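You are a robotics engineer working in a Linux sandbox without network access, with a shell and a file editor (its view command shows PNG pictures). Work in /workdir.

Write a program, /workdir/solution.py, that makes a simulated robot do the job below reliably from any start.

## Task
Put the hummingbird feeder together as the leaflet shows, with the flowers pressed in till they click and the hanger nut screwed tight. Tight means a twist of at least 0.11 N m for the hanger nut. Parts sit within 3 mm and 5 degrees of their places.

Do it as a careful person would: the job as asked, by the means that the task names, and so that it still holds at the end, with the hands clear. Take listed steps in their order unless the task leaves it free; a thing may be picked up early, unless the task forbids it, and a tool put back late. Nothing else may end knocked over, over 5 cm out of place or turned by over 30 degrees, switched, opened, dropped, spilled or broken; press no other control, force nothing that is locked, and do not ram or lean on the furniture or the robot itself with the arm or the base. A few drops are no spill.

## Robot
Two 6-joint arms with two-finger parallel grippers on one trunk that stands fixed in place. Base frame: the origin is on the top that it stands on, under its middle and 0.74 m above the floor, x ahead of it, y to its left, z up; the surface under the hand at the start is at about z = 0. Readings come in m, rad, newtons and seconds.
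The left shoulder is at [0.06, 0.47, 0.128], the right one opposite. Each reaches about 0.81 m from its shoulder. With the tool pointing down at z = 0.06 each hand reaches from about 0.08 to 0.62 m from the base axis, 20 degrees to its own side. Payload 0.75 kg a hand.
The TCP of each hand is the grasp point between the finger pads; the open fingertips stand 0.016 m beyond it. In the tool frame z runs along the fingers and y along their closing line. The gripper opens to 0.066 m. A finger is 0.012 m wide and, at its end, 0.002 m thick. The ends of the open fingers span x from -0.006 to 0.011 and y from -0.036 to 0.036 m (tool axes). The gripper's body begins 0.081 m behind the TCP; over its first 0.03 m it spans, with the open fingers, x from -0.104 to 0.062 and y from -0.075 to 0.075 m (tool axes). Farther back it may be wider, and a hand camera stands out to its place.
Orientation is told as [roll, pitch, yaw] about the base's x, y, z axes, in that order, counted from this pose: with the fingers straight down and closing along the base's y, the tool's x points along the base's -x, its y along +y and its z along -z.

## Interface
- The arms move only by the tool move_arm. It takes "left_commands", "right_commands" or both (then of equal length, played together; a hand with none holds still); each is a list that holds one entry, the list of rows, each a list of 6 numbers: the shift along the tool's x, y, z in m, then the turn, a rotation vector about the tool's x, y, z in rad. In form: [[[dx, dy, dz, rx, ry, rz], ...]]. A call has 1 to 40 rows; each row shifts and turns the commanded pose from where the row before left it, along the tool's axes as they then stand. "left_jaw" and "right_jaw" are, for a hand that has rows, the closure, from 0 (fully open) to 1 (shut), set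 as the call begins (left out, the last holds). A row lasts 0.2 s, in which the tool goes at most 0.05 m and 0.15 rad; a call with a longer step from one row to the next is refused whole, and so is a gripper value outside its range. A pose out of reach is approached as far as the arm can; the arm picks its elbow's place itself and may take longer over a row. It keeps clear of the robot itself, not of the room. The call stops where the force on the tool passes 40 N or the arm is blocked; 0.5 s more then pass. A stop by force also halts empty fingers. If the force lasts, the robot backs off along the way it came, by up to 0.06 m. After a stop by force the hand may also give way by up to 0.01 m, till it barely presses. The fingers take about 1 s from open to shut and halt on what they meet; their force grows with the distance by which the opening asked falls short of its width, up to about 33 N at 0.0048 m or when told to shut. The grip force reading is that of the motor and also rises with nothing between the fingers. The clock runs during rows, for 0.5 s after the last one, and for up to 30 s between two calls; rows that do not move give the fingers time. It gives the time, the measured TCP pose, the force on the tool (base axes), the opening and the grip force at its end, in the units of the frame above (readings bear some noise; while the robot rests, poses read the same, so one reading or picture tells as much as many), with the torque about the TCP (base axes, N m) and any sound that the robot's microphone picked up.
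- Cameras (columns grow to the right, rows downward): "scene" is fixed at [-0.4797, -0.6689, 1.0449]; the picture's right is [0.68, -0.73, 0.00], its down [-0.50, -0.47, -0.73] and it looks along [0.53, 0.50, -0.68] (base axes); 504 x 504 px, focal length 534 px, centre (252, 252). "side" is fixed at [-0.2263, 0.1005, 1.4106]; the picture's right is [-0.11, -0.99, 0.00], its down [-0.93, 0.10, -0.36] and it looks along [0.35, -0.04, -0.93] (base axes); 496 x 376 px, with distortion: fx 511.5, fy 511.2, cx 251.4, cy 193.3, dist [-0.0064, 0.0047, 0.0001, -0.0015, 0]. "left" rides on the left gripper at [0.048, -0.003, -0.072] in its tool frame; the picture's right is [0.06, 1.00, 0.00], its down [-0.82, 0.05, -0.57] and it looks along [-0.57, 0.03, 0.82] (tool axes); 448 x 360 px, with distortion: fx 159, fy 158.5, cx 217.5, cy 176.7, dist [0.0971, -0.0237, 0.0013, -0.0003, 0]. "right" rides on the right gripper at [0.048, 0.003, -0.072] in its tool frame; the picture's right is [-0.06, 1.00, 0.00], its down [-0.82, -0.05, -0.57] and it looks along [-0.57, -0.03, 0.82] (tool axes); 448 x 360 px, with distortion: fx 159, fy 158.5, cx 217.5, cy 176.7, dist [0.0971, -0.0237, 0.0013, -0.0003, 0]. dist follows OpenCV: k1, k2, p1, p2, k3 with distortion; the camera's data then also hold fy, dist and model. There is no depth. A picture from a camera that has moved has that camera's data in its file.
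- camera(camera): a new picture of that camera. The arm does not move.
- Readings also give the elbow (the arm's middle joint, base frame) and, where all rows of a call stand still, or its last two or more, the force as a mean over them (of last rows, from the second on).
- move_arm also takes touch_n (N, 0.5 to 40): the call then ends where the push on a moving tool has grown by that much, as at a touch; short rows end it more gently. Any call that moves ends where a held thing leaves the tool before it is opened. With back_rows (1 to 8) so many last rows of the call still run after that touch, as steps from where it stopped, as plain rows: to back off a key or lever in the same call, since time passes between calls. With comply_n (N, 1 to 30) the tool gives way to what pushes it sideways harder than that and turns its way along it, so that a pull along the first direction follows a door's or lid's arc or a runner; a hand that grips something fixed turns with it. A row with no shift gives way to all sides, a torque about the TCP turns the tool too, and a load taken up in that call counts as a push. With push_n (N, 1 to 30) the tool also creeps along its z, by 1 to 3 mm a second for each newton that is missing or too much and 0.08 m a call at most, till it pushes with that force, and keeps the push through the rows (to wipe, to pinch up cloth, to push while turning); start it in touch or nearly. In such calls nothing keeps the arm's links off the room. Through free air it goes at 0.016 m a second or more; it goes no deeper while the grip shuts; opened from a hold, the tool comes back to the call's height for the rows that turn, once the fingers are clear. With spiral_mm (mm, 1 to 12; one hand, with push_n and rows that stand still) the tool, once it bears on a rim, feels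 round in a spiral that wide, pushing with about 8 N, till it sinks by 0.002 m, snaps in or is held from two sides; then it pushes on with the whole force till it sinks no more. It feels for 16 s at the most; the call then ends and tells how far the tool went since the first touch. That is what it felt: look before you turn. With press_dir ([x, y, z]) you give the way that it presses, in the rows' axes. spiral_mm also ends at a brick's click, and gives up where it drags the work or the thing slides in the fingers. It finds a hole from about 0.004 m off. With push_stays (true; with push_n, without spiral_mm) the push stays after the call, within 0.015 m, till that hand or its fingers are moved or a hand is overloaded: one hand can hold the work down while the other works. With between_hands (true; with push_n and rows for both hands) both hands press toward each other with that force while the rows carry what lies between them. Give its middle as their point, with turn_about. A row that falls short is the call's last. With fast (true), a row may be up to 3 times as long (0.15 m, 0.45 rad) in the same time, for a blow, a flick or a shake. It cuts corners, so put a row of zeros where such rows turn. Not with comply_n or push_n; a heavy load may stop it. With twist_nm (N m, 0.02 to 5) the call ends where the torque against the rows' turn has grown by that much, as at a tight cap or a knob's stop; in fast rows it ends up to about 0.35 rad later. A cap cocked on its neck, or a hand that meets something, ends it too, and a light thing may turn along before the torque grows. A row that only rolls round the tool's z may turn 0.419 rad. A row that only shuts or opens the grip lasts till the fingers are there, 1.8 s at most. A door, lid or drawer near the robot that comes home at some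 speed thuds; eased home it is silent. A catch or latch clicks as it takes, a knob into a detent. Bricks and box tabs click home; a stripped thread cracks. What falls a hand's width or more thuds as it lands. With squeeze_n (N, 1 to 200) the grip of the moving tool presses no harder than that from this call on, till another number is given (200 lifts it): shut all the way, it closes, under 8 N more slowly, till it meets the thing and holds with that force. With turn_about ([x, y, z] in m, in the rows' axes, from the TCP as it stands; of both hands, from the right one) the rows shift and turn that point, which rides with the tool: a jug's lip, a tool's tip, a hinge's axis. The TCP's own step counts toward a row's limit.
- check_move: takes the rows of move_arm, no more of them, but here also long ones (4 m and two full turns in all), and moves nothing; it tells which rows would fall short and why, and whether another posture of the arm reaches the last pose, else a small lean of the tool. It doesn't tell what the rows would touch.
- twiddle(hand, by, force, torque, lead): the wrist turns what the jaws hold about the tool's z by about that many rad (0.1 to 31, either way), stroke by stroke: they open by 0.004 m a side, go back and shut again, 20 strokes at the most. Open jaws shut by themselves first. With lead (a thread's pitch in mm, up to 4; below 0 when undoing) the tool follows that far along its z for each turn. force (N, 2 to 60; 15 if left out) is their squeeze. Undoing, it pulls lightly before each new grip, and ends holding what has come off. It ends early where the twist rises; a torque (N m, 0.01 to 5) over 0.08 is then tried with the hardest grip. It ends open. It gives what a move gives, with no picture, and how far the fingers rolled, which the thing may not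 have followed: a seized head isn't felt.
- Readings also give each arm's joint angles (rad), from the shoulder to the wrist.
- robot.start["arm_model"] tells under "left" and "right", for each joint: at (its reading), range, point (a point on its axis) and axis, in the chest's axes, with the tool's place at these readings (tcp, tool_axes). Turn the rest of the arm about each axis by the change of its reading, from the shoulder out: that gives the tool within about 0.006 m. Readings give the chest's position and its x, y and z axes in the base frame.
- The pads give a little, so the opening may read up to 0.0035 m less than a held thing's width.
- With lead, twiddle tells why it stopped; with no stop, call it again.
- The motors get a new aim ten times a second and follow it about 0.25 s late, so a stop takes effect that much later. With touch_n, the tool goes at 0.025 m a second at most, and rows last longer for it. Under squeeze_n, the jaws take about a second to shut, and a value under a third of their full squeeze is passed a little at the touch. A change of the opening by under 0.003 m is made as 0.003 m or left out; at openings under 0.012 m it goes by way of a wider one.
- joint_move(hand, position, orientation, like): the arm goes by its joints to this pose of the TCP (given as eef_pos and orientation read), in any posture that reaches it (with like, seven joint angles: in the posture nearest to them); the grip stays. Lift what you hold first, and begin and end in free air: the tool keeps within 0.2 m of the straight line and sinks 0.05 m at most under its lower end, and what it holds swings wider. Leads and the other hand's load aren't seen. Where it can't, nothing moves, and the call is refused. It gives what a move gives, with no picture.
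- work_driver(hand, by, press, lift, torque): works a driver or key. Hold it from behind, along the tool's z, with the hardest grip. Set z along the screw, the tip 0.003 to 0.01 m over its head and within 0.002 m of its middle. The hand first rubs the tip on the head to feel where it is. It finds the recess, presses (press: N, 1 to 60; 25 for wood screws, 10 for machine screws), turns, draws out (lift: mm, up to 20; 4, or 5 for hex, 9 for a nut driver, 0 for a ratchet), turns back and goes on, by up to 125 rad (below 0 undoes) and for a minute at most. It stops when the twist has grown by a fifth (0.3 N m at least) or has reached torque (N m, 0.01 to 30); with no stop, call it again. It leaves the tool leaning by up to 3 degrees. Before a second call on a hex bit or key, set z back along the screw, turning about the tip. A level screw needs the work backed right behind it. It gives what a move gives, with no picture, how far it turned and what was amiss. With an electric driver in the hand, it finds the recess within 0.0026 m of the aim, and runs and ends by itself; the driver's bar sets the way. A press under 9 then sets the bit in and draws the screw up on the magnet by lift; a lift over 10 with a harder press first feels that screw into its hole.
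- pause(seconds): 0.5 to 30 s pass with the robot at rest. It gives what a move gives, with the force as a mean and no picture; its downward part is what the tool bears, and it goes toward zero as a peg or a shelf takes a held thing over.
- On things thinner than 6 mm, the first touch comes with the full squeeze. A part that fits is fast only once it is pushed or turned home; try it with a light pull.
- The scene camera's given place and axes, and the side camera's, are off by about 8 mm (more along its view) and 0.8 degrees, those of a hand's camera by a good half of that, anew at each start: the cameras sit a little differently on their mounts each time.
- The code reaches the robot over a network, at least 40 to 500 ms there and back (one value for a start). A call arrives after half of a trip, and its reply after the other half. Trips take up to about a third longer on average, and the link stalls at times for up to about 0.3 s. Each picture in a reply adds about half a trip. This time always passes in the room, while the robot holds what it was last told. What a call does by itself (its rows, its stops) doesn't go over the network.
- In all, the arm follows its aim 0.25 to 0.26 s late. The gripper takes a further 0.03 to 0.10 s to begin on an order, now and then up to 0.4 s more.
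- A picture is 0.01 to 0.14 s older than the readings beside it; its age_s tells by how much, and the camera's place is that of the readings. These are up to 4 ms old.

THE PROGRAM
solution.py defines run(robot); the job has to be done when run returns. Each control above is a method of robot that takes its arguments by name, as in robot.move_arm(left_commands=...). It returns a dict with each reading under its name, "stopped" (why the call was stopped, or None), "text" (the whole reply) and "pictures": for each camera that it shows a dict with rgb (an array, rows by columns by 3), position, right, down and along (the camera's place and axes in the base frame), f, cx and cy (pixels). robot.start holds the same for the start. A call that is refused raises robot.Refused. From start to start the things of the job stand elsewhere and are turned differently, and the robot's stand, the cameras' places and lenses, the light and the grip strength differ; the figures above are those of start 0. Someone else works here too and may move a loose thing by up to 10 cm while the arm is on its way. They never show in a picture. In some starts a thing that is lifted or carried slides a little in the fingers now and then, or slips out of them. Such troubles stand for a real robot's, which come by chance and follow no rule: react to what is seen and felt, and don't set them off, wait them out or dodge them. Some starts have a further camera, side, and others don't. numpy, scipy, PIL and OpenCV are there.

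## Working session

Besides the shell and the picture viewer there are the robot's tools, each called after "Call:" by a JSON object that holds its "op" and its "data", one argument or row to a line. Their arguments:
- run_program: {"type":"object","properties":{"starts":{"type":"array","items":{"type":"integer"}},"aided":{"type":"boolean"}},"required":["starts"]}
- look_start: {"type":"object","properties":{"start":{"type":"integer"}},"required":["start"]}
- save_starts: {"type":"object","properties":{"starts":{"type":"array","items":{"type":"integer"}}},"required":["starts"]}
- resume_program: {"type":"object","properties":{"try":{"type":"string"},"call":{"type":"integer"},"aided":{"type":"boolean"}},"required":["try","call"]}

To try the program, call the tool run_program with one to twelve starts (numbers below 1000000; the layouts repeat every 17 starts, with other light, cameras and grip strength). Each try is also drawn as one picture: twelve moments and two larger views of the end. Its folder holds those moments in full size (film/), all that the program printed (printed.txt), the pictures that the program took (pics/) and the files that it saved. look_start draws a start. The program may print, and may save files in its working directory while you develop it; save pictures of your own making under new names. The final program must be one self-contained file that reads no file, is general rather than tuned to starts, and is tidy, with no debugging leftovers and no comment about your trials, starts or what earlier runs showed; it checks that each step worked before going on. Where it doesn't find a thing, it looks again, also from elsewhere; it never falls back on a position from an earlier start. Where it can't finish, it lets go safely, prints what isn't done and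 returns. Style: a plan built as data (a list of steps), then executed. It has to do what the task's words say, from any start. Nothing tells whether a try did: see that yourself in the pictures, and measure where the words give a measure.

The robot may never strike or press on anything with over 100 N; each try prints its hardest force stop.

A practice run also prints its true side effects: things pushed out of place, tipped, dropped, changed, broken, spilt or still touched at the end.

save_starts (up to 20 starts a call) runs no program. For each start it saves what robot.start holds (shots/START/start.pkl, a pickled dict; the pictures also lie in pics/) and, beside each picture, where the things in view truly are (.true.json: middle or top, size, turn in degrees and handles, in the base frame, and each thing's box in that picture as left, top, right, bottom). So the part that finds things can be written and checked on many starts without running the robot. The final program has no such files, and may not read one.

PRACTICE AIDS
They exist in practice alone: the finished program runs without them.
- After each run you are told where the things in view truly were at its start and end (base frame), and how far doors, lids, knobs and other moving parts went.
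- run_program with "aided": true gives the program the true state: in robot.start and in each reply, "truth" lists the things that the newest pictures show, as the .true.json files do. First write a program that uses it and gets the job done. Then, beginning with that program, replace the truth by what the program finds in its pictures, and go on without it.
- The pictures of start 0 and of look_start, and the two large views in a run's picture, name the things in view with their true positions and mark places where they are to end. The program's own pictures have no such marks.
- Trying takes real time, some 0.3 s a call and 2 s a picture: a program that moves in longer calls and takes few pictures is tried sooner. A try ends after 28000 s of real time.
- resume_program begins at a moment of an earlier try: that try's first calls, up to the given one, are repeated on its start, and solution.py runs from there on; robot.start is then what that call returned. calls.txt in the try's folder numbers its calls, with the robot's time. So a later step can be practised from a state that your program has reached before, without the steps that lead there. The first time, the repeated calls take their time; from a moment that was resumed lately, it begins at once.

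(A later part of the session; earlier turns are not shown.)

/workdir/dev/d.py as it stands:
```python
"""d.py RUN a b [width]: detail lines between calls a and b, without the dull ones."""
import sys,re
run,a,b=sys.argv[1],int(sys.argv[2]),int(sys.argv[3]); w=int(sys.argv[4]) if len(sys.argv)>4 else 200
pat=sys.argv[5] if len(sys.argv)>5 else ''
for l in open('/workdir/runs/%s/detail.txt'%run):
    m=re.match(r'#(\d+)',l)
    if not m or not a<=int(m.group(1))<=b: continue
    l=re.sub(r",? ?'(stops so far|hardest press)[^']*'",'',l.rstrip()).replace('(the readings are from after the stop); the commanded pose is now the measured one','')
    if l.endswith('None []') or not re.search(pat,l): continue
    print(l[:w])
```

Call:
{"op": "run_program", "data": {
  "starts": [89,91,92,93,94,95,96,97,98,99,100,101],
  "aided": true
}}

```text
start 89: the program ran to its end; ended at 1126 s after 833 calls; force stops 0; side effects: none; picture: runs/042_start89/film.png
truly, at the start (base frame, m): feeder basin middle [0.267, 0.026, 0.097], turned -89.0 degrees; feeder cover middle [0.205, 0.286, 0.014], turned 9.0 degrees; nectar tube middle [0.226, 0.453, 0.043], turned 165.0 degrees; tube stopper middle [0.344, 0.294, 0.009], turned -90.0 degrees; rain shade middle [0.558, -0.24, 0.021], turned -175.0 degrees; ant moat middle [0.435, -0.453, 0.011], turned 94.0 degrees; feeding flower middle [0.111, -0.286, 0.013], turned -57.0 degrees; feeding flower middle [0.136, -0.054, 0.013], turned 146.0 degrees; feeding flower middle [0.257, -0.14, 0.013], turned 54.0 degrees; feeding flower middle [0.196, -0.452, 0.013], turned -114.0 degrees; feeding flower middle [0.397, -0.14, 0.013], turned -94.0 degrees; hanger nut middle [0.303, -0.381, 0.014], turned -46.0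 degrees; leaflet middle [0.539, 0.147, 0.133], turned -88.0 degrees; flower rack middle [0.287, -0.223, 0.011], turned -99.0 degrees
truly, at the end (base frame, m): feeder basin middle [0.283, 0.042, 0.097], turned -175.0 degrees; feeder cover middle [0.285, 0.041, 0.032], turned 41.0 degrees; nectar tube middle [0.285, 0.041, 0.073], turned 167.0 degrees; tube stopper middle [0.284, 0.042, 0.117], turned -113.0 degrees; rain shade middle [0.284, 0.042, 0.139], turned -147.0 degrees; ant moat middle [0.284, 0.042, 0.171], turned -121.0 degrees; feeding flower middle [0.309, 0.082, 0.033], turned 3.0 degrees; feeding flower middle [0.331, 0.031, 0.033], turned 91.0 degrees; feeding flower middle [0.253, 0.077, 0.033], turned 10.0 degrees; feeding flower middle [0.289, -0.007, 0.033], turned 156.0 degrees; feeding flower middle [0.24, 0.022, 0.033], turned -45.0 degrees; hanger nut middle [0.284, 0.042, 0.2], turned 97.0 degrees; flower rack middle [0.287, -0.223, 0.011], turned -99.0 degrees
The feeder is put together.

start 91: the program ran to its end; ended at 1204 s after 834 calls; force stops 0; side effects: none; picture: runs/042_start91/film.png
truly, at the start (base frame, m): feeder basin middle [0.251, -0.03, 0.097], turned -86.0 degrees; feeder cover middle [0.215, 0.181, 0.014], turned -88.0 degrees; nectar tube middle [0.045, 0.14, 0.043], turned 150.0 degrees; tube stopper middle [0.129, 0.339, 0.009], turned -43.0 degrees; rain shade middle [0.439, -0.259, 0.021], turned -99.0 degrees; ant moat middle [0.408, -0.395, 0.011], turned 24.0 degrees; feeding flower middle [0.119, -0.065, 0.013], turned -6.0 degrees; feeding flower middle [0.301, -0.405, 0.013], turned -70.0 degrees; feeding flower middle [0.066, -0.206, 0.013], turned 16.0 degrees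; feeding flower middle [0.071, -0.318, 0.013], turned -64.0 degrees; feeding flower middle [0.308, -0.48, 0.013], turned 123.0 degrees; hanger nut middle [0.001, -0.305, 0.014], turned -3.0 degrees; leaflet middle [0.496, 0.145, 0.133], turned -91.0 degrees; flower rack middle [0.16, -0.235, 0.011], turned -90.0 degrees
truly, at the end (base frame, m): feeder basin middle [0.252, -0.032, 0.097], turned -91.0 degrees; feeder cover middle [0.252, -0.03, 0.032], turned -94.0 degrees; nectar tube middle [0.252, -0.031, 0.073], turned 128.0 degrees; tube stopper middle [0.252, -0.031, 0.117], turned 28.0 degrees; rain shade middle [0.252, -0.031, 0.139], turned -100.0 degrees; ant moat middle [0.252, -0.031, 0.171], turned 67.0 degrees; feeding flower middle [0.27, 0.014, 0.033], turned 19.0 degrees; feeding flower middle [0.215, 0.0, 0.033], turned -40.0 degrees; feeding flower middle [0.263, -0.077, 0.033], turned -39.0 degrees; feeding flower middle [0.211, -0.056, 0.033], turned 79.0 degrees; feeding flower middle [0.3, -0.034, 0.033], turned 69.0 degrees; hanger nut middle [0.252, -0.031, 0.2], turned -127.0 degrees; flower rack middle [0.16, -0.235, 0.011], turned -90.0 degrees
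The feeder is put together.

start 92: the program ran to its end; ended at 1343 s after 849 calls; force stops 0; side effects: none; picture: runs/042_start92/film.png
truly, at the start (base frame, m): feeder basin middle [0.37, 0.02, 0.097], turned -95.0 degrees; feeder cover middle [0.439, 0.382, 0.014], turned -1.0 degrees; nectar tube middle [0.398, 0.229, 0.043], turned -171.0 degrees; tube stopper middle [0.269, 0.39, 0.009], turned -156.0 degrees; rain shade middle [0.457, -0.182, 0.021], turned 89.0 degrees; ant moat middle [0.275, -0.33, 0.011], turned 90.0 degrees; feeding flower middle [0.12, -0.224, 0.013], turned 36.0 degrees; feeding flower middle [0.269, -0.254, 0.013], turned -105.0 degrees; feeding flower middle [0.217, -0.392, 0.013], turned -69.0 degrees; feeding flower middle [0.207, -0.002, 0.013], turned -2.0 degrees; feeding flower middle [0.454, -0.316, 0.013], turned 66.0 degrees; hanger nut middle [0.345, -0.45, 0.014], turned -56.0 degrees; flower rack middle [0.202, -0.173, 0.011], turned -75.0 degrees; leaflet middle [0.644, 0.142, 0.133], turned -88.0 degrees
truly, at the end (base frame, m): feeder basin middle [0.372, 0.099, 0.097], turned -174.0 degrees; feeder cover middle [0.373, 0.099, 0.032], turned -103.0 degrees; nectar tube middle [0.373, 0.099, 0.073], turned 165.0 degrees; tube stopper middle [0.373, 0.098, 0.117], turned 15.0 degrees; rain shade middle [0.373, 0.098, 0.139], turned 168.0 degrees; ant moat middle [0.373, 0.099, 0.171], turned 9.0 degrees; feeding flower middle [0.398, 0.14, 0.033], turned -148.0 degrees; feeding flower middle [0.329, 0.08, 0.033], turned 85.0 degrees; feeding flower middle [0.378, 0.051, 0.033], turned -118.0 degrees; feeding flower middle [0.42, 0.088, 0.033], turned -48.0 degrees; feeding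 flower middle [0.342, 0.135, 0.033], turned -156.0 degrees; hanger nut middle [0.373, 0.099, 0.2], turned 112.0 degrees
The feeder is put together.

start 93: the program ran to its end; ended at 1171 s after 869 calls; force stops 0; side effects: none; picture: runs/042_start93/film.png
truly, at the start (base frame, m): feeder basin middle [0.355, 0.059, 0.097], turned -90.0 degrees; feeder cover middle [0.251, 0.307, 0.014], turned -93.0 degrees; nectar tube middle [0.106, 0.314, 0.043], turned 65.0 degrees; tube stopper middle [0.448, 0.207, 0.009], turned -124.0 degrees; rain shade middle [0.512, -0.173, 0.021], turned -118.0 degrees; ant moat middle [0.473, -0.359, 0.011], turned 119.0 degrees; feeding flower middle [0.194, 0.053, 0.013], turned -4.0 degrees; feeding flower middle [0.481, 0.11, 0.013], turned 12.0 degrees; feeding flower middle [0.327, -0.165, 0.013], turned 76.0 degrees; feeding flower middle [0.219, -0.289, 0.013], turned 108.0 degrees; feeding flower middle [0.175, -0.175, 0.013], turned -100.0 degrees; hanger nut middle [0.303, -0.351, 0.014], turned -141.0 degrees; flower rack middle [0.207, -0.122, 0.011], turned -70.0 degrees; leaflet middle [0.64, 0.293, 0.133], turned -89.0 degrees
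truly, at the end (base frame, m): feeder basin middle [0.356, 0.083, 0.097], turned 80.0 degrees; feeder cover middle [0.356, 0.082, 0.032], turned 81.0 degrees; nectar tube middle [0.355, 0.082, 0.073], turned 141.0 degrees; tube stopper middle [0.355, 0.083, 0.117], turned -148.0 degrees; rain shade middle [0.355, 0.083, 0.139], turned -115.0 degrees; ant moat middle [0.355, 0.083, 0.171], turned -71.0 degrees; feeding flower middle [0.399, 0.103, 0.033], turned -23.0 degrees; feeding flower middle [0.334, 0.039, 0.033], turned 168.0 degrees; feeding flower middle [0.349, 0.129, 0.033], turned -104.0 degrees; feeding flower middle [0.308, 0.089, 0.033], turned -33.0 degrees; feeding flower middle [0.389, 0.047, 0.033], turned 14.0 degrees; hanger nut middle [0.356, 0.082, 0.2], turned -69.0 degrees
The feeder is put together.

start 94: the program ran to its end; ended at 1302 s after 824 calls; force stops 0; side effects: none; picture: runs/042_start94/film.png
truly, at the start (base frame, m): feeder basin middle [0.376, 0.133, 0.097], turned -90.0 degrees; feeder cover middle [0.228, 0.368, 0.014], turned 97.0 degrees; nectar tube middle [0.314, 0.544, 0.043], turned 180.0 degrees; tube stopper middle [0.363, 0.353, 0.009], turned -120.0 degrees; rain shade middle [0.53, -0.181, 0.021], turned -76.0 degrees; ant moat middle [0.507, -0.013, 0.011], turned -151.0 degrees; feeding flower middle [0.161, 0.04, 0.013], turned -85.0 degrees; feeding flower middle [0.261, -0.27, 0.013], turned -178.0 degrees; feeding flower middle [0.434, -0.028, 0.013], turned 174.0 degrees; feeding flower middle [0.153, -0.241, 0.013], turned 106.0 degrees; feeding flower middle [0.224, 0.093, 0.013], turned 57.0 degrees; hanger nut middle [0.429, -0.347, 0.014], turned -44.0 degrees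; flower rack middle [0.227, -0.123, 0.011], turned -102.0 degrees; leaflet middle [0.657, 0.338, 0.133], turned -89.0 degrees
truly, at the end (base frame, m): feeder basin middle [0.379, 0.131, 0.097], turned 50.0 degrees; feeder cover middle [0.378, 0.131, 0.032], turned -102.0 degrees; nectar tube middle [0.379, 0.131, 0.073], turned 10.0 degrees; tube stopper middle [0.379, 0.131, 0.117], turned -24.0 degrees; rain shade middle [0.379, 0.13, 0.139], turned -25.0 degrees; ant moat middle [0.379, 0.131, 0.171], turned -120.0 degrees; feeding flower middle [0.403, 0.172, 0.033], turned 25.0 degrees; feeding flower middle [0.383, 0.083, 0.033], turned 167.0 degrees; feeding flower middle [0.425, 0.121, 0.033], turned 0.0 degrees; feeding flower middle [0.346, 0.167, 0.033], turned 167.0 degrees; feeding flower middle [0.334, 0.112, 0.033], turned -156.0 degrees; hanger nut middle [0.378, 0.13, 0.2], turned -55.0 degrees
The feeder is put together.

start 95: the program ran to its end; ended at 1363 s after 1053 calls; force stops 0; side effects: none; picture: runs/042_start95/film.png
truly, at the start (base frame, m): feeder basin middle [0.351, 0.037, 0.097], turned -99.0 degrees; feeder cover middle [0.224, 0.286, 0.014], turned -3.0 degrees; nectar tube middle [0.475, 0.333, 0.043], turned 176.0 degrees; tube stopper middle [0.325, 0.453, 0.009], turned 12.0 degrees; rain shade middle [0.392, -0.18, 0.021], turned 95.0 degrees; ant moat middle [0.168, -0.344, 0.011], turned 53.0 degrees; feeding flower middle [0.177, 0.173, 0.013], turned 7.0 degrees; feeding flower middle [0.201, -0.414, 0.013], turned 99.0 degrees; feeding flower middle [0.209, -0.074, 0.013], turned -24.0 degrees; feeding flower middle [0.27, -0.421, 0.013], turned 92.0 degrees; feeding flower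 middle [0.511, -0.109, 0.013], turned -74.0 degrees; hanger nut middle [0.096, -0.282, 0.014], turned 108.0 degrees; flower rack middle [0.26, -0.185, 0.011], turned -90.0 degrees; leaflet middle [0.63, 0.159, 0.133], turned -92.0 degrees
truly, at the end (base frame, m): feeder basin middle [0.341, 0.079, 0.097], turned 72.0 degrees; feeder cover middle [0.339, 0.078, 0.032], turned -145.0 degrees; nectar tube middle [0.34, 0.078, 0.073], turned 123.0 degrees; tube stopper middle [0.34, 0.078, 0.117], turned 110.0 degrees; rain shade middle [0.34, 0.078, 0.139], turned 96.0 degrees; ant moat middle [0.34, 0.078, 0.171], turned 162.0 degrees; feeding flower middle [0.311, 0.04, 0.033], turned -175.0 degrees; feeding flower middle [0.294, 0.094, 0.033], turned -92.0 degrees; feeding flower middle [0.34, 0.126, 0.033], turned 91.0 degrees; feeding flower middle [0.367, 0.039, 0.033], turned 89.0 degrees; feeding flower middle [0.385, 0.093, 0.033], turned 52.0 degrees; hanger nut middle [0.34, 0.078, 0.2], turned 107.0 degrees
#180 Setback: the cover doesn't go in
The feeder is put together.

start 96: the program ran to its end; ended at 1574 s after 842 calls; force stops 0; side effects: none; picture: runs/042_start96/film.png
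truly, at the start (base frame, m): feeder basin middle [0.38, 0.022, 0.097], turned -97.0 degrees; feeder cover middle [0.17, 0.227, 0.014], turned -75.0 degrees; nectar tube middle [0.37, 0.271, 0.043], turned 50.0 degrees; tube stopper middle [0.328, 0.411, 0.009], turned 78.0 degrees; rain shade middle [0.562, -0.252, 0.021], turned 12.0 degrees; ant moat middle [0.364, -0.324, 0.011], turned -164.0 degrees; feeding flower middle [0.225, 0.063, 0.013], turned -82.0 degrees; feeding flower middle [0.349, -0.201, 0.013], turned -49.0 degrees; feeding flower middle [0.187, -0.171, 0.013], turned 50.0 degrees; feeding flower middle [0.307, -0.451, 0.013], turned -21.0 degrees; feeding flower middle [0.17, -0.269, 0.009], turned -9.0 degrees; hanger nut middle [0.067, -0.282, 0.014], turned -93.0 degrees; flower rack middle [0.253, -0.206, 0.011], turned -89.0 degrees; leaflet middle [0.624, 0.231, 0.133], turned -86.0 degrees
truly, at the end (base frame, m): feeder basin middle [0.373, 0.026, 0.097], turned 79.0 degrees; feeder cover middle [0.373, 0.026, 0.033], turned 146.0 degrees; nectar tube middle [0.37, 0.271, 0.043], turned 50.0 degrees; tube stopper middle [0.328, 0.411, 0.009], turned 78.0 degrees; rain shade middle [0.562, -0.252, 0.021], turned 12.0 degrees; ant moat middle [0.364, -0.324, 0.011], turned -164.0 degrees; feeding flower middle [0.418, 0.043, 0.033], turned 57.0 degrees; feeding flower middle [0.372, 0.074, 0.033], turned 129.0 degrees; feeding flower middle [0.346, -0.014, 0.033], turned 163.0 degrees; feeding flower middle [0.327, 0.039, 0.033], turned -123.0 degrees; feeding flower middle [0.403, -0.012, 0.033], turned -23.0 degrees; hanger nut middle [0.067, -0.282, 0.014], turned -93.0 degrees
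#424 Setback: the tube isn't to be seen
#507 Setback: the tube isn't to be seen
#590 Setback: the tube isn't to be seen
#673 Setback: the tube isn't to be seen
#756 Setback: the tube isn't to be seen
#841 Setback: the tube isn't to be seen
Not done: put the tube into the collar; put the stopper into the tube; put the rain shade on; put the ant moat on; screw the hanger nut tight

start 97: the program ran to its end; ended at 1182 s after 879 calls; force stops 0; side effects: none; picture: runs/042_start97/film.png
truly, at the start (base frame, m): feeder basin middle [0.4, 0.06, 0.097], turned -104.0 degrees; feeder cover middle [0.197, 0.31, 0.014], turned -155.0 degrees; nectar tube middle [0.224, 0.071, 0.043], turned 76.0 degrees; tube stopper middle [0.363, 0.341, 0.009], turned 127.0 degrees; rain shade middle [0.415, -0.203, 0.021], turned -41.0 degrees; ant moat middle [0.313, -0.451, 0.011], turned -22.0 degrees; feeding flower middle [0.244, 0.164, 0.013], turned -105.0 degrees; feeding flower middle [0.207, -0.016, 0.013], turned 67.0 degrees; feeding flower middle [0.241, -0.43, 0.013], turned -53.0 degrees; feeding flower middle [0.467, -0.358, 0.013], turned 51.0 degrees; feeding flower middle [0.325, -0.383, 0.013], turned -2.0 degrees; hanger nut middle [0.179, -0.204, 0.014], turned 167.0 degrees; flower rack middle [0.26, -0.185, 0.011], turned -90.0 degrees; leaflet middle [0.637, 0.261, 0.133], turned -89.0 degrees
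truly, at the end (base frame, m): feeder basin middle [0.405, 0.135, 0.097], turned -147.0 degrees; feeder cover middle [0.407, 0.136, 0.032], turned -147.0 degrees; nectar tube middle [0.407, 0.135, 0.073], turned 8.0 degrees; tube stopper middle [0.406, 0.135, 0.117], turned 101.0 degrees; rain shade middle [0.406, 0.135, 0.139], turned -57.0 degrees; ant moat middle [0.405, 0.135, 0.171], turned 114.0 degrees; feeding flower middle [0.453, 0.148, 0.033], turned -120.0 degrees; feeding flower middle [0.362, 0.153, 0.033], turned -130.0 degrees; feeding flower middle [0.433, 0.095, 0.033], turned -79.0 degrees; feeding flower middle [0.376, 0.098, 0.033], turned 38.0 degrees; hanger nut middle [0.405, 0.136, 0.2], turned 118.0 degrees
The feeder is put together.

start 98: the program ran to its end; ended at 1133 s after 812 calls; force stops 0; side effects: none; picture: runs/042_start98/film.png
truly, at the start (base frame, m): feeder basin middle [0.336, -0.05, 0.097], turned -88.0 degrees; feeder cover middle [0.241, 0.206, 0.014], turned -178.0 degrees; nectar tube middle [0.371, 0.099, 0.043], turned -129.0 degrees; tube stopper middle [0.328, 0.406, 0.009], turned -105.0 degrees; rain shade middle [0.375, -0.288, 0.021], turned -172.0 degrees; ant moat middle [0.2, -0.508, 0.011], turned 71.0 degrees; feeding flower middle [0.204, -0.391, 0.013], turned -120.0 degrees; feeding flower middle [0.175, 0.014, 0.013], turned -40.0 degrees; feeding flower middle [0.383, -0.463, 0.013], turned -60.0 degrees; feeding flower middle [0.118, -0.357, 0.013], turned 74.0 degrees; feeding flower middle [0.269, -0.45, 0.013], turned -23.0 degrees; hanger nut middle [0.196, -0.088, 0.014], turned 96.0 degrees; leaflet middle [0.56, 0.065, 0.133], turned -89.0 degrees; flower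 rack middle [0.21, -0.235, 0.011], turned -90.0 degrees
truly, at the end (base frame, m): feeder basin middle [0.353, -0.089, 0.097], turned -105.0 degrees; feeder cover middle [0.354, -0.089, 0.032], turned -102.0 degrees; nectar tube middle [0.354, -0.089, 0.073], turned -96.0 degrees; tube stopper middle [0.354, -0.088, 0.117], turned -51.0 degrees; rain shade middle [0.354, -0.088, 0.139], turned -150.0 degrees; ant moat middle [0.354, -0.088, 0.171], turned 21.0 degrees; feeding flower middle [0.359, -0.137, 0.033], turned 171.0 degrees; feeding flower middle [0.377, -0.048, 0.033], turned 26.0 degrees; feeding flower middle [0.401, -0.099, 0.033], turned -146.0 degrees; feeding flower middle [0.321, -0.054, 0.033], turned 142.0 degrees; feeding flower middle [0.31, -0.109, 0.033], turned 120.0 degrees; hanger nut middle [0.354, -0.088, 0.2], turned 32.0 degrees; flower rack middle [0.21, -0.235, 0.011], turned -90.0 degrees
The feeder is put together.

start 99: the program ran to its end; ended at 1542 s after 977 calls; force stops 0; side effects: none; picture: runs/042_start99/film.png
truly, at the start (base frame, m): feeder basin middle [0.355, 0.059, 0.097], turned -90.0 degrees; feeder cover middle [0.249, 0.387, 0.014], turned -109.0 degrees; nectar tube middle [0.174, 0.105, 0.043], turned -93.0 degrees; tube stopper middle [0.174, 0.219, 0.009], turned -107.0 degrees; rain shade middle [0.414, -0.165, 0.021], turned -85.0 degrees; ant moat middle [0.443, -0.336, 0.011], turned 32.0 degrees; feeding flower middle [0.164, 0.038, 0.013], turned -19.0 degrees; feeding flower middle [0.483, -0.017, 0.013], turned -157.0 degrees; feeding flower middle [0.27, -0.357, 0.013], turned -131.0 degrees; feeding flower middle [0.367, -0.279, 0.013], turned 13.0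 degrees; feeding flower middle [0.181, -0.026, 0.013], turned -131.0 degrees; hanger nut middle [0.049, -0.192, 0.014], turned -43.0 degrees; flower rack middle [0.26, -0.135, 0.011], turned -90.0 degrees; leaflet middle [0.601, 0.264, 0.133], turned -102.0 degrees
truly, at the end (base frame, m): feeder basin middle [0.374, 0.092, 0.097], turned 65.0 degrees; feeder cover middle [0.374, 0.091, 0.032], turned 65.0 degrees; nectar tube middle [0.375, 0.09, 0.073], turned -168.0 degrees; tube stopper middle [0.374, 0.09, 0.117], turned -107.0 degrees; rain shade middle [0.373, 0.09, 0.139], turned -113.0 degrees; ant moat middle [0.373, 0.09, 0.171], turned 121.0 degrees; feeding flower middle [0.422, 0.1, 0.033], turned 22.0 degrees; feeding flower middle [0.38, 0.139, 0.033], turned 35.0 degrees; feeding flower middle [0.331, 0.111, 0.033], turned 95.0 degrees; feeding flower middle [0.398, 0.049, 0.033], turned 47.0 degrees; feeding flower middle [0.342, 0.056, 0.033], turned 35.0 degrees; hanger nut middle [0.373, 0.091, 0.2], turned 109.0 degrees
The feeder is put together.

start 100: the program ran to its end; ended at 1449 s after 851 calls; force stops 0; side effects: none; picture: runs/042_start100/film.png
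truly, at the start (base frame, m): feeder basin middle [0.34, 0.128, 0.097], turned -98.0 degrees; feeder cover middle [0.372, 0.388, 0.014], turned -44.0 degrees; nectar tube middle [0.224, 0.394, 0.043], turned 136.0 degrees; tube stopper middle [0.116, 0.258, 0.009], turned 10.0 degrees; rain shade middle [0.582, -0.097, 0.021], turned 82.0 degrees; ant moat middle [0.43, -0.242, 0.011], turned 21.0 degrees; feeding flower middle [0.185, 0.149, 0.013], turned -66.0 degrees; feeding flower middle [0.167, -0.121, 0.013], turned -60.0 degrees; feeding flower middle [0.508, 0.023, 0.013], turned 10.0 degrees; feeding flower middle [0.314, -0.203, 0.013], turned -151.0 degrees; feeding flower middle [0.338, -0.143, 0.013], turned -158.0 degrees; hanger nut middle [0.101, -0.157, 0.014], turned 104.0 degrees; flower rack middle [0.26, -0.085, 0.011], turned -90.0 degrees; leaflet middle [0.613, 0.328, 0.133], turned -89.0 degrees
truly, at the end (base frame, m): feeder basin middle [0.345, 0.13, 0.097], turned -33.0 degrees; feeder cover middle [0.344, 0.13, 0.032], turned -35.0 degrees; nectar tube middle [0.344, 0.129, 0.073], turned 147.0 degrees; tube stopper middle [0.344, 0.13, 0.117], turned 86.0 degrees; rain shade middle [0.344, 0.13, 0.139], turned 88.0 degrees; ant moat middle [0.344, 0.13, 0.171], turned -20.0 degrees; feeding flower middle [0.315, 0.168, 0.033], turned 41.0 degrees; feeding flower middle [0.371, 0.169, 0.033], turned -79.0 degrees; feeding flower middle [0.39, 0.116, 0.033], turned 139.0 degrees; feeding flower middle [0.299, 0.114, 0.033], turned 103.0 degrees; feeding flower middle [0.345, 0.082, 0.033], turned 148.0 degrees; hanger nut middle [0.344, 0.131, 0.2], turned 112.0 degrees
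#528 Setback: the nut slipped out of the fingers
The feeder is put together.

start 101: the program ran to its end; ended at 1891 s after 942 calls; force stops 0; side effects: none; picture: runs/042_start101/film.png
truly, at the start (base frame, m): feeder basin middle [0.41, 0.121, 0.097], turned -94.0 degrees; feeder cover middle [0.241, 0.33, 0.014], turned 26.0 degrees; nectar tube middle [0.417, 0.279, 0.043], turned -121.0 degrees; tube stopper middle [0.442, 0.459, 0.009], turned -69.0 degrees; rain shade middle [0.5, -0.111, 0.021], turned 97.0 degrees; ant moat middle [0.14, -0.344, 0.011], turned -89.0 degrees; feeding flower middle [0.165, 0.159, 0.013], turned 173.0 degrees; feeding flower middle [0.265, 0.148, 0.013], turned -67.0 degrees; feeding flower middle [0.459, -0.265, 0.013], turned -125.0 degrees; feeding flower middle [0.277, -0.33, 0.013], turned 52.0 degrees; feeding flower middle [0.189, -0.061, 0.013], turned -173.0 degrees; hanger nut middle [0.39, -0.301, 0.014], turned -33.0 degrees; flower rack middle [0.26, -0.085, 0.011], turned -90.0 degrees; leaflet middle [0.629, 0.301, 0.133], turned -91.0 degrees
truly, at the end (base frame, m): feeder basin middle [0.405, 0.145, 0.097], turned -166.0 degrees; feeder cover middle [0.406, 0.145, 0.033], turned 124.0 degrees; nectar tube middle [0.406, 0.145, 0.074], turned -143.0 degrees; tube stopper middle [0.406, 0.145, 0.118], turned -148.0 degrees; rain shade middle [0.406, 0.146, 0.14], turned 95.0 degrees; ant moat middle [0.156, 0.0, 0.011], turned -172.0 degrees; feeding flower middle [0.422, 0.19, 0.033], turned 94.0 degrees; feeding flower middle [0.368, 0.174, 0.033], turned -156.0 degrees; feeding flower middle [0.366, 0.118, 0.033], turned 178.0 degrees; feeding flower middle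 [0.419, 0.099, 0.033], turned 34.0 degrees; feeding flower middle [0.454, 0.143, 0.033], turned 56.0 degrees; hanger nut middle [0.39, -0.301, 0.014], turned -33.0 degrees
#606 Setback: the moat isn't to be seen
#673 Setback: the moat isn't to be seen
#740 Setback: the moat isn't to be seen
#807 Setback: the moat isn't to be seen
#874 Setback: the moat isn't to be seen
#941 Setback: the moat isn't to be seen
Not done: put the ant moat on; screw the hanger nut tight
```

```bash
cd /workdir/dev; grep SURVEY ../runs/042_start96/detail.txt | cut -c1-900; python3 d.py 042_start96 0 425 170 'look|APPROACH|STEP' | tail -50
```

```text
#56 SURVEY basin [ 6.4 -6.2  0.3] tilt 0/0 n25; cover [10.9 -1.5 -0.6] tilt 0/0 n8 MISS; shade [  0.3 -12.4  -1. ] tilt 0/0 n13; stopper [15.3 -5.9 -0.4] tilt 0/0 n7; moat [-1.6 -7.3  0. ] tilt 0/0 n9; nut [-0.4  0.  -0.5] tilt 90/90 n4; flower [ -4.9 -12.9  -2.9] tilt 52/0 n3; flower [ 1.6 -7.2 -0.7] tilt 1/0 n11; flower [ 7.1 -3.3 -0.7] tilt 0/0 n3; flower [ 0.8 -2.7 -0.7] tilt 1/0 n7; flower [-1.2 -2.4  0.5] tilt 59/59 n4 ['cover', 'tube'] {'leaflet': array([637.3, 219. ,   0. ]), 'rack': array([ 256., -209.,    0.])}
#226 APPROACH basin@table p[387.2  16.1  -0.2] tilt 0.0 az -116 spin 9.3 sup 0.71/0.61 TRUE [381, 23, 97] foot 0.0 tilt 0 left pitch -24 final Shift(by=array([0., 0., 0.]
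#235 look left w4.8 ba0.74 co0.74 sh0.93 fl0.64 MISS st,tu?,fl basin@left p[ 75.1   0.8 181.7] tilt 0.5 az 92 spin 12.2 sup 0.74/0.59 TRUE [379, 22, 117] foot 0.019 tilt 
#244 look left w16.7 ba0.65 co0.78 sh0.98 mo0.87 fl0.60 fl0.80 MISS st,tu?
#248 look right w47.6 sh0.60 fl0.95 MISS st,tu?,fl
#248 APPROACH flower@table p[ 177.8 -278.8    3.1] tilt 59.2 az 139 spin -11.9 sup 0.95/1.00 TRUE [170, -269, 9] foot -0.012 tilt 59 right pitch -5 final True q [ 1.16 -0
#254 look right w25.8 fl0.69 MISS st,tu?,fl flower@right p[-13.8   1.4  23.9] tilt 59.3 az 143 spin 4.5 sup 0.69/0.81 TRUE [169, -267, 55] foot 0.034 tilt 58
#258 look right w24.8 ba0.74 co0.73 fl0.69 fl0.92 fl0.85 fl0.62 MISS st,tu?,fl flower@right p[-12.6   2.1  23.5] tilt 2.7 az 49 spin -4.6 sup 0.62/0.77 TRUE [308, 19, 66]
#261 look right w24.8 ba0.70 co0.67 fl0.80 fl0.85 fl0.80 fl0.91 MISS st,tu?,fl flower@right p[-12.7   0.6  25.3] tilt 3.9 az -112 spin -6.1 sup 0.91/0.82 TRUE [332, 2, 58
#280 look right w37.7 ba0.67 co0.70 fl0.72 fl0.87 fl0.85 fl0.93 MISS st,tu?,fl
#280 STEP press in flower 4 of 5 True t 461.3 real 117 cpu 8
#283 look right w37.7 mo0.76 fl0.71 MISS st,tu?
#287 look left w26.9 ba0.81 co0.74 sh0.94 fl0.96 fl0.88 fl0.96 fl0.94 MISS st,tu?
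#287 APPROACH basin@table p[383.3  13.5   0.1] tilt 0.0 az 20 spin 10.1 sup 0.81/0.54 TRUE [377, 21, 97] foot 0.0 tilt 0 left pitch -30 final Shift(by=array([0., 0., 0.])
#294 look left w4.8 ba0.79 co0.68 sh0.91 fl0.56 fl0.57 MISS st,tu? basin@left p[ 95.    0.6 171.6] tilt 0.3 az 12 spin -13.3 sup 0.79/0.50 TRUE [375, 24, 116] foot 0.017 
#303 look left w16.7 ba0.78 co0.74 sh0.87 fl0.56 MISS st,tu?,fl,fl
#307 look right w47.6 fl0.97 MISS st,tu?,fl,fl
#310 look right w47.6 fl0.83 MISS st,tu?,fl,fl
#310 APPROACH flower@table p[ 303.9 -458.5    1. ] tilt 0.3 az -161 spin -22.3 sup 0.83/1.00 TRUE [307, -451, 13] foot 0.0 tilt 0 right pitch 18 final True q [-0.29 -0.19
#316 look right w24.5 fl0.96 MISS st,tu?,fl,fl flower@right p[-2.3  1.  33. ] tilt 0.5 az 179 spin 34.2 sup 0.96/0.76 TRUE [308, -451, 58] foot 0.045 tilt 2
#321 look right w24.5 ba0.66 co0.57 fl0.95 fl0.80 fl0.82 fl0.97 fl0.84 MISS st,tu? flower@right p[-1.9  1.2 32.6] tilt 0.5 az 110 spin 34.4 sup 0.95/0.75 TRUE [336, 12, 1
#325 look right w24.5 ba0.89 co0.71 fl0.99 fl0.94 fl0.89 MISS st,tu? flower@right p[-1.7  1.  32.6] tilt 0.5 az -152 spin 34.4 sup 0.99/0.67 TRUE [325, 38, 57] foot 0.044
#338 look right w37.7 ba0.70 co0.81 fl0.90 fl0.94 fl0.91 MISS st,tu?
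#338 STEP press in flower 5 of 5 True t 566.3 real 122 cpu 8
#343 look left w16.7 sh0.91 MISS ba,co,st,tu?,fl,fl,fl
#346 look left w16.7 ba0.86 MISS co,st,tu?,fl,fl,fl
#349 look left w16.7 ba0.67 st0.71 fl0.77 fl0.70 MISS co,tu?,fl,fl
#352 look left w16.7  MISS co,tu?,fl,fl
#355 look left w16.7 ba0.68 MISS co,tu?,fl,fl,fl
#358 look left w16.7  MISS co,tu?,fl,fl,fl
#361 look left w16.7  MISS co,tu?,fl,fl,fl
#364 look left w16.7 st0.83 MISS co,tu?,fl,fl,fl
#367 look left w16.7  MISS co,tu?,fl,fl,fl
#371 look right w37.7 ba0.59 co0.64 MISS tu?,fl,fl,fl
#374 look right w37.7 ba0.61 sh0.75 fl0.63 MISS co,tu?,fl,fl,fl,fl
#378 look left w16.7 st0.75 MISS co,tu?,fl,fl,fl,fl
#381 look left w16.7 ba0.65 co0.57 fl0.83 fl0.83 fl0.63 fl0.80 fl0.66 MISS tu?
#384 look left w16.7 ba0.86 MISS tu?
#387 look left w16.7 st0.66 MISS tu?
#390 look left w16.7 st0.70 MISS tu?
#393 look left w16.7 ba0.75 co0.61 fl0.57 fl0.76 fl0.88 MISS st,tu?
#396 look left w16.7 ba0.75 co0.65 st0.56 fl0.69 fl0.61 fl0.67 MISS tu?
#399 look left w16.7 ba0.69 co0.52 MISS tu?,fl,fl,fl
#403 look right w37.7 ba0.62 co0.64 sh1.00 mo0.74 fl0.69 MISS tu?,fl,fl
#406 look right w37.7 ba0.69 co0.65 fl0.80 fl0.81 fl0.93 MISS tu?,fl
#409 look right w37.7 ba0.61 nu0.83 MISS tu?,fl
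#412 look right w37.7 nu0.90 MISS tu?,fl
#415 look right w37.7 mo0.98 MISS tu?,fl
#418 look right w37.7 ba0.74 sh0.99 mo0.77 MISS tu?,fl
#421 look right w37.7 ba0.82 sh0.94 fl0.84 MISS tu?,fl
#424 look right w37.7 ba0.70 sh1.00 mo0.85 MISS tu?,fl
```

```bash
cd /workdir/dev; python3 d.py 042_start101 480 610 230; cat vv.py
```

```text
#481 look right w65.8  MISS st,mo,tu,fl
#484 look right w65.8 ba0.72 nu0.91 MISS st,mo,tu,fl
#487 look right w65.8 mo0.56 MISS st,tu,fl
#490 look right w65.8 mo0.60 MISS st,tu,fl
#490 APPROACH moat@table p[ 141.4 -345.1   -0. ] tilt 0.0 az -140 spin -2.9 sup 0.60/1.00 TRUE [140, -344, 11] foot 0.0 tilt 0 right pitch 36 final False q [ 1.3   0.02  2.31 -0.11  1.39 -0.23]
#496 look right w43.2 mo0.70 MISS st,tu,fl moat@right p[-3.2  0.2 20.4] tilt 1.4 az -87 spin -13.6 sup 0.70/0.84 TRUE [140, -341, 58] foot 0.046 tilt 1
#499 look right w43.2 mo0.76 MISS st,tu,fl moat@right p[-7.2 -1.  32.8] tilt 9.9 az 10 spin -12.0 sup 0.76/1.00 TRUE [157, 1, 50] foot 0.039 tilt 1
#502 look right w43.2 mo0.77 MISS st,tu,fl moat@right p[-7.  -1.5 33.4] tilt 4.5 az 55 spin -11.7 sup 0.77/1.00 TRUE [156, 0, 58] foot 0.044 tilt 9
#505 look right w43.2 mo0.77 MISS st,tu,fl moat@right p[-6.9 -1.7 33.5] tilt 0.8 az 74 spin -11.5 sup 0.77/1.00 TRUE [156, 2, 68] foot 0.052 tilt 12
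#514 look right w55.2  MISS st,mo,tu,fl
#514 PUT moat@table p[158.7  -2.7   0. ] tilt 0.0 az 53 spin -12.0 sup None TRUE [156, 0, 11] foot 0.0 tilt 0
#517 look right w55.2 ba0.69 sh0.66 mo0.80 MISS co,st,tu,fl,fl,fl
#522 look left w66.0  MISS co,st,mo,tu,fl,fl,fl
#526 look left w66.0 fl0.68 fl0.58 fl0.80 MISS co,st,mo,tu,fl
#530 look right w55.2 ba0.72 MISS co,st,mo,tu,fl
#533 look right w55.2 ba0.63 MISS co,st,mo,tu,fl
#536 look right w55.2 mo0.59 MISS co,st,tu,fl
#540 look left w66.0  MISS co,st,mo,tu,fl
#543 look left w66.0 fl0.75 fl0.78 MISS co,st,mo,tu,fl
#546 look left w66.0 fl0.58 MISS co,st,mo,tu,fl,fl
#549 look left w66.0  MISS co,st,mo,tu,fl,fl
#553 look right w55.2  MISS co,st,mo,tu,fl,fl
#556 look right w55.2 nu0.95 MISS co,st,mo,tu,fl,fl
#560 look left w66.0 ba0.57 co0.73 sh1.00 fl0.56 fl0.56 MISS st,mo,tu,fl,fl
#563 look left w66.0 ba0.63 sh1.00 MISS st,mo,tu,fl,fl
#566 look left w66.0  MISS st,mo,tu,fl,fl
#569 look left w66.0 ba0.86 MISS st,mo,tu,fl,fl
#572 look left w66.0 ba0.80 fl0.84 MISS st,mo,tu,fl
#575 look left w66.0 ba0.73 sh0.99 MISS st,mo,tu,fl
#578 look left w66.0 ba0.64 sh0.94 MISS st,mo,tu,fl
#581 look left w66.0 ba0.69 co0.83 sh0.89 fl0.61 fl0.72 MISS st,mo,tu,fl
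#585 look right w55.2 ba0.70 nu0.85 MISS st,mo,tu,fl
#588 look right w55.2  MISS st,mo,tu,fl
#591 look right w55.2  MISS st,mo,tu,fl
#594 look right w55.2  MISS st,mo,tu,fl
#597 look right w55.2 nu0.67 MISS st,mo,tu,fl
#600 look right w55.2 nu0.73 MISS st,mo,tu,fl
#603 look right w55.2 nu1.00 MISS st,mo,tu,fl
#606 look right w55.2 ba0.61 nu0.96 MISS st,mo,tu,fl
#606 SETBACK the moat isn't to be seen ['<lambda>', 'stack', 'bring', 'grip', 'g', 'approach', 'find']
#609 look right w55.2 ba0.67 fl0.65 MISS st,mo,tu,fl,fl
"""vv.py RUN n,n,n [x0,y0,x1,y1 (half-size px)] [zoom] [cols]: overlay crops into /tmp/a.png"""
import sys, glob, cv2, numpy as np
from common import grid
run=sorted(glob.glob('/workdir/runs/%s*'%sys.argv[1]),key=len)[0]; box=eval(sys.argv[3]) if len(sys.argv)>3 else (0,0,448,260); k=float(sys.argv[4]) if len(sys.argv)>4 else 1
ims=[]
for n in sys.argv[2].split(','):
    a=cv2.imread(glob.glob(run+'/v%04d_*.jpg'%int(n))[0])[2*box[1]:2*box[3],2*box[0]:2*box[2]]
    a=cv2.resize(a,None,fx=k,fy=k,interpolation=cv2.INTER_CUBIC if k>1 else cv2.INTER_AREA); cv2.putText(a,n,(3,16),0,.6,(255,255,255),2); ims.append(a)
cv2.imwrite('/tmp/a.png',grid(ims,int(sys.argv[5]) if len(sys.argv)>5 else 2))
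```

```bash
cd /workdir/dev; python3 vv.py 042_start96 378,384,387,390,393,396 "(0,0,448,360)" 0.55 3; cp /tmp/a.png /tmp/b.png; python3 vv.py 042_start101 490,514,517,522,526,530 "(0,0,448,360)" 0.55 3; cat src/45_match.py
```

```text
class Match:
    """A shape fitted to a picture's edges, from a guess of its pose in the camera's frame and that guess's covariance.

    `x` is the nudge of the guess that fits best; `H` and `g` are the picture's evidence on it in information form.
    `support` is the share of the outline that was found, `view` the share that could be seen at all.
    """

    def __init__(self, picture, shape, guess, prior, others=()):
        self.picture, self.shape, self.guess, self.prior, self.others = picture, shape, guess, prior, others
        self.x, self.H, self.g = np.zeros(6), np.zeros((6, 6)), np.zeros(6)
        self.support = self.spin_support = self.view = self.count = 0
        self.pixel = np.linalg.norm(apply(guess, shape.middle)) / picture.lens.focal[0]

    @property
    def pose(self):
        return nudged(self.guess, self.x)

    def lay_out(self):
        """Picks the edge points that the camera should see; false if they are too few."""
        T, lens = self.pose, self.picture.lens
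        X, side, kind, hue, spun = self.shape.edges(pos(inv(T)), lens.focal[0])
        telling = kind <= HOLE
        if telling.sum() < 6:
            return False
        C = apply(T, X)
        keep = self.picture.free(lens.project(C))
        depth = np.linalg.norm(C, axis=1)
        beside = unit(C + side @ rot(T).T * (1.5 * depth / lens.focal[0])[:, None])
        for other, at in self.others:
            near = keep & (np.linalg.norm(np.cross(beside, apply(at, other.middle)), axis=1) < other.size)
            if near.any():
                hit = other.cast(pos(inv(at)), beside[near] @ rot(at))
                keep[near] = hit > depth[near] - 3 * MM - 3 * self.pixel
                alike = np.isfinite(hit) & ((other.colour == self.shape.colour) | (self.shape.colour == CLEAR))
                kind[near] = np.where(alike & (kind[near] == OUTLINE), STEP, kind[near])
        self.view = keep[telling].mean()
        self.points, self.side, self.kind, self.hue, self.spun = (v[keep] for v in (X, side, kind, hue, spun))
        self.count = (self.kind <= HOLE).sum()
        return self.count >= 8

    def linearise(self):
        T, lens = self.pose, self.picture.lens
        C, side = apply(T, self.points), self.side @ rot(T).T
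        slopes = lens.slopes(C)
        normal = unit((slopes @ np.cross(side, C)[..., None])[:, ::-1, 0] * [1, -1])
        pull = (normal[:, None] @ slopes)[:, 0]
        sign = np.sign((pull * side).sum(1))[:, None]
        self.uv, self.normal = lens.project(C), normal * sign
        self.J = np.c_[pull, np.cross(C - pos(T), pull)] * sign

    def slide(self):
        """Finds the shape's colour by sliding its outline about; gives what is left of the covariance."""
        centre = apply(self.pose, self.shape.middle)
        slope = self.picture.lens.slopes(centre)
        J = np.c_[slope, np.cross(centre - pos(self.pose), slope)]
        S = J @ self.prior @ J.T + np.eye(2)
        reach = min(3.2 * np.sqrt(np.linalg.eigvalsh(S)[1]), 70)
        pick = np.nonzero((self.kind == OUTLINE) & (self.hue == self.shape.colour) & (self.hue != MIRROR))[0]
        if reach < 5 or len(pick) < 8:
            return self.prior
        pick = pick[::len(pick) // 70 + 1]
        step = max(reach / 24, 1)
        shifts = np.dstack(np.meshgrid(*[np.arange(-reach, reach, step)] * 2)).reshape(-1, 2)
        unlikely = (shifts @ np.linalg.inv(S) * shifts).sum(1)
        shifts, unlikely = shifts[unlikely < 11], unlikely[unlikely < 11]
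        colour = cv2.GaussianBlur(self.picture.maps[self.shape.colour], (0, 0), 0.5 * step + 0.3)
        at, across = self.uv[pick] + shifts[:, None], self.normal[pick] * (1 + 0.5 * step)
        score = ((sample(colour, at - across) - sample(colour, at + across)) * self.picture.free(at)).mean(1)
        gain = self.prior @ J.T @ np.linalg.inv(S)
        self.x = gain @ shifts[np.argmax(score - 0.008 * unlikely)]
        return self.prior - gain @ J @ self.prior

    def measure(self, reach):
        self.linearise()
        self.offset, self.clear = self.picture.find_edges(self.uv, self.normal, self.kind, self.hue, reach)
        found = (self.clear > 0.25) & (np.abs(self.offset) < np.clip(0.7 * MM / self.pixel, 0.9, 1.5))
        self.support = found[self.kind <= HOLE].mean()
        self.spin_support = found[self.spun].sum() / max(self.spun.sum(), 8)

    def solve(self, reach):
        """One robust step; two further unknowns take up the blur's swelling of outlines and holes."""
        A = np.c_[self.J, self.kind == OUTLINE, self.kind == HOLE]
        target, rest = self.offset + self.J @ self.x, self.offset
        trust = self.clear * np.where(self.kind <= HOLE, 1, 0.5) * min(1, 60 / len(A)) / 0.4 ** 2
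        for scale in (reach, 0.4 * reach, 0.25 * reach):
            weight = trust / (1 + (rest / scale) ** 2)
            H, g = A.T @ (A * weight[:, None]) + np.diag([0] * 6 + [16, 8]), A.T @ (weight * target)
            share = H[:6, 6:] @ np.linalg.inv(H[6:, 6:])
            self.H, self.g = H[:6, :6] - share @ H[6:, :6], g[:6] - share @ g[6:]
            self.x = self.prior @ np.linalg.solve(self.H @ self.prior + np.eye(6), self.g)
            rest = target - A @ np.r_[self.x, np.linalg.solve(H[6:, 6:], g[6:] - H[6:, :6] @ self.x)]

    def fit(self):
        if not self.lay_out():
            return self
        self.linearise()
        left = self.slide()
        reach = int(np.clip(2.5 * np.sqrt((self.J @ left * self.J).sum(1).mean()) + 1, 2, 9))
        for k, now in enumerate([r for r in (9, 6, 4, 3) if r <= reach + 1] + [2, 2]):
            if k % 2 == 0 and self.x.any() and not self.lay_out():
                self.support = 0
                return self
            self.measure(now)
            self.solve(now)
        self.measure(2)
        return self

    def spin(self):
        """The turn about its own axis at which a fivefold shape's features lie best."""
        def score(angle):
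            trial = Match(self.picture, self.shape, self.pose @ pose(R=turn(2, angle)), self.prior, self.others)
            if not trial.lay_out():
                return 0
            trial.measure(4)
            return (trial.clear * np.exp(-(trial.offset / 2.5) ** 2))[trial.spun].sum() / max(trial.spun.sum(), 8)

        return max(np.arange(-FIFTH / 2, FIFTH / 2, FIFTH / (16 if self.shape.radius > 0.03 else 6)), key=score)

    def renumber(self, like):
        """Turns the guess of a fivefold shape by as many fifths as bring it nearest to another pose."""
        fifths = np.round(azimuth((inv(self.guess) @ like)[:3, 0]) / FIFTH)
        self.guess = self.guess @ pose(R=turn(2, fifths * FIFTH))

    def filled(self):
        """How well the fitted shape and its colour cover each other, from 0 to 1; a thin loop counts more than by its size."""
        T, lens, shape, looped = self.pose, self.picture.lens, self.shape, len(self.shape.loose) > 0
        centre = apply(T, shape.middle / (1 + looped))
        steps = np.linspace(-1, 1, 22 + 16 * looped) * min(shape.size * (1 + 0.3 * looped), 1.3 * shape.radius if shape.five else 1)
        rays = unit(centre + np.dstack(np.meshgrid(steps, steps)).reshape(-1, 2) @ facing(centre)[:, :2].T)
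        rays = rays[self.picture.free(lens.project(rays))]
        if not len(rays):
            return 0
        colour = sample(self.picture.maps[shape.colour], lens.project(rays))
        body = np.isfinite(shape.cast(pos(inv(T)), rays @ rot(T)))
        loop, fit = np.zeros(len(rays), bool), 1.0
        if looped:
            beside = np.ones(lens.size[::-1], np.uint8)
            blank(beside, lens, apply(T, shape.hull[shape.hull[:, 2] <= shape.middle[2]]))
            beside = sample(beside, lens.project(rays)) > 0
            loop = np.linalg.norm(np.cross(rays, apply(T, UP * shape.loose[:, 1].mean())), axis=1) < shape.loose[:, 0].max() + self.pixel
            fit -= 0.2 * ramp((0.07 - colour[beside & loop]).sum(), 0, 4) + 0.2 * ramp(colour[beside & ~loop].sum(), 2, 12)
        colour = colour > 0.25
        return fit * min(1.0, 1.25 * (colour & body).sum() / max(body.sum() + 1.5 * (colour & ~body & ~loop).sum(), 1))

    def judged(self):
        return self.support * self.filled() if self.view > 0.45 else 0

    def blur(self):
        """Covariance of what the shape's model leaves open, however sharp the picture."""
        centre = apply(self.pose, self.shape.middle)
        across = 0.1 * MM + 0.1 * self.pixel
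        return spread([across, across, across + 0.003 * np.linalg.norm(centre)], 2 * across / self.shape.radius, facing(centre))
```

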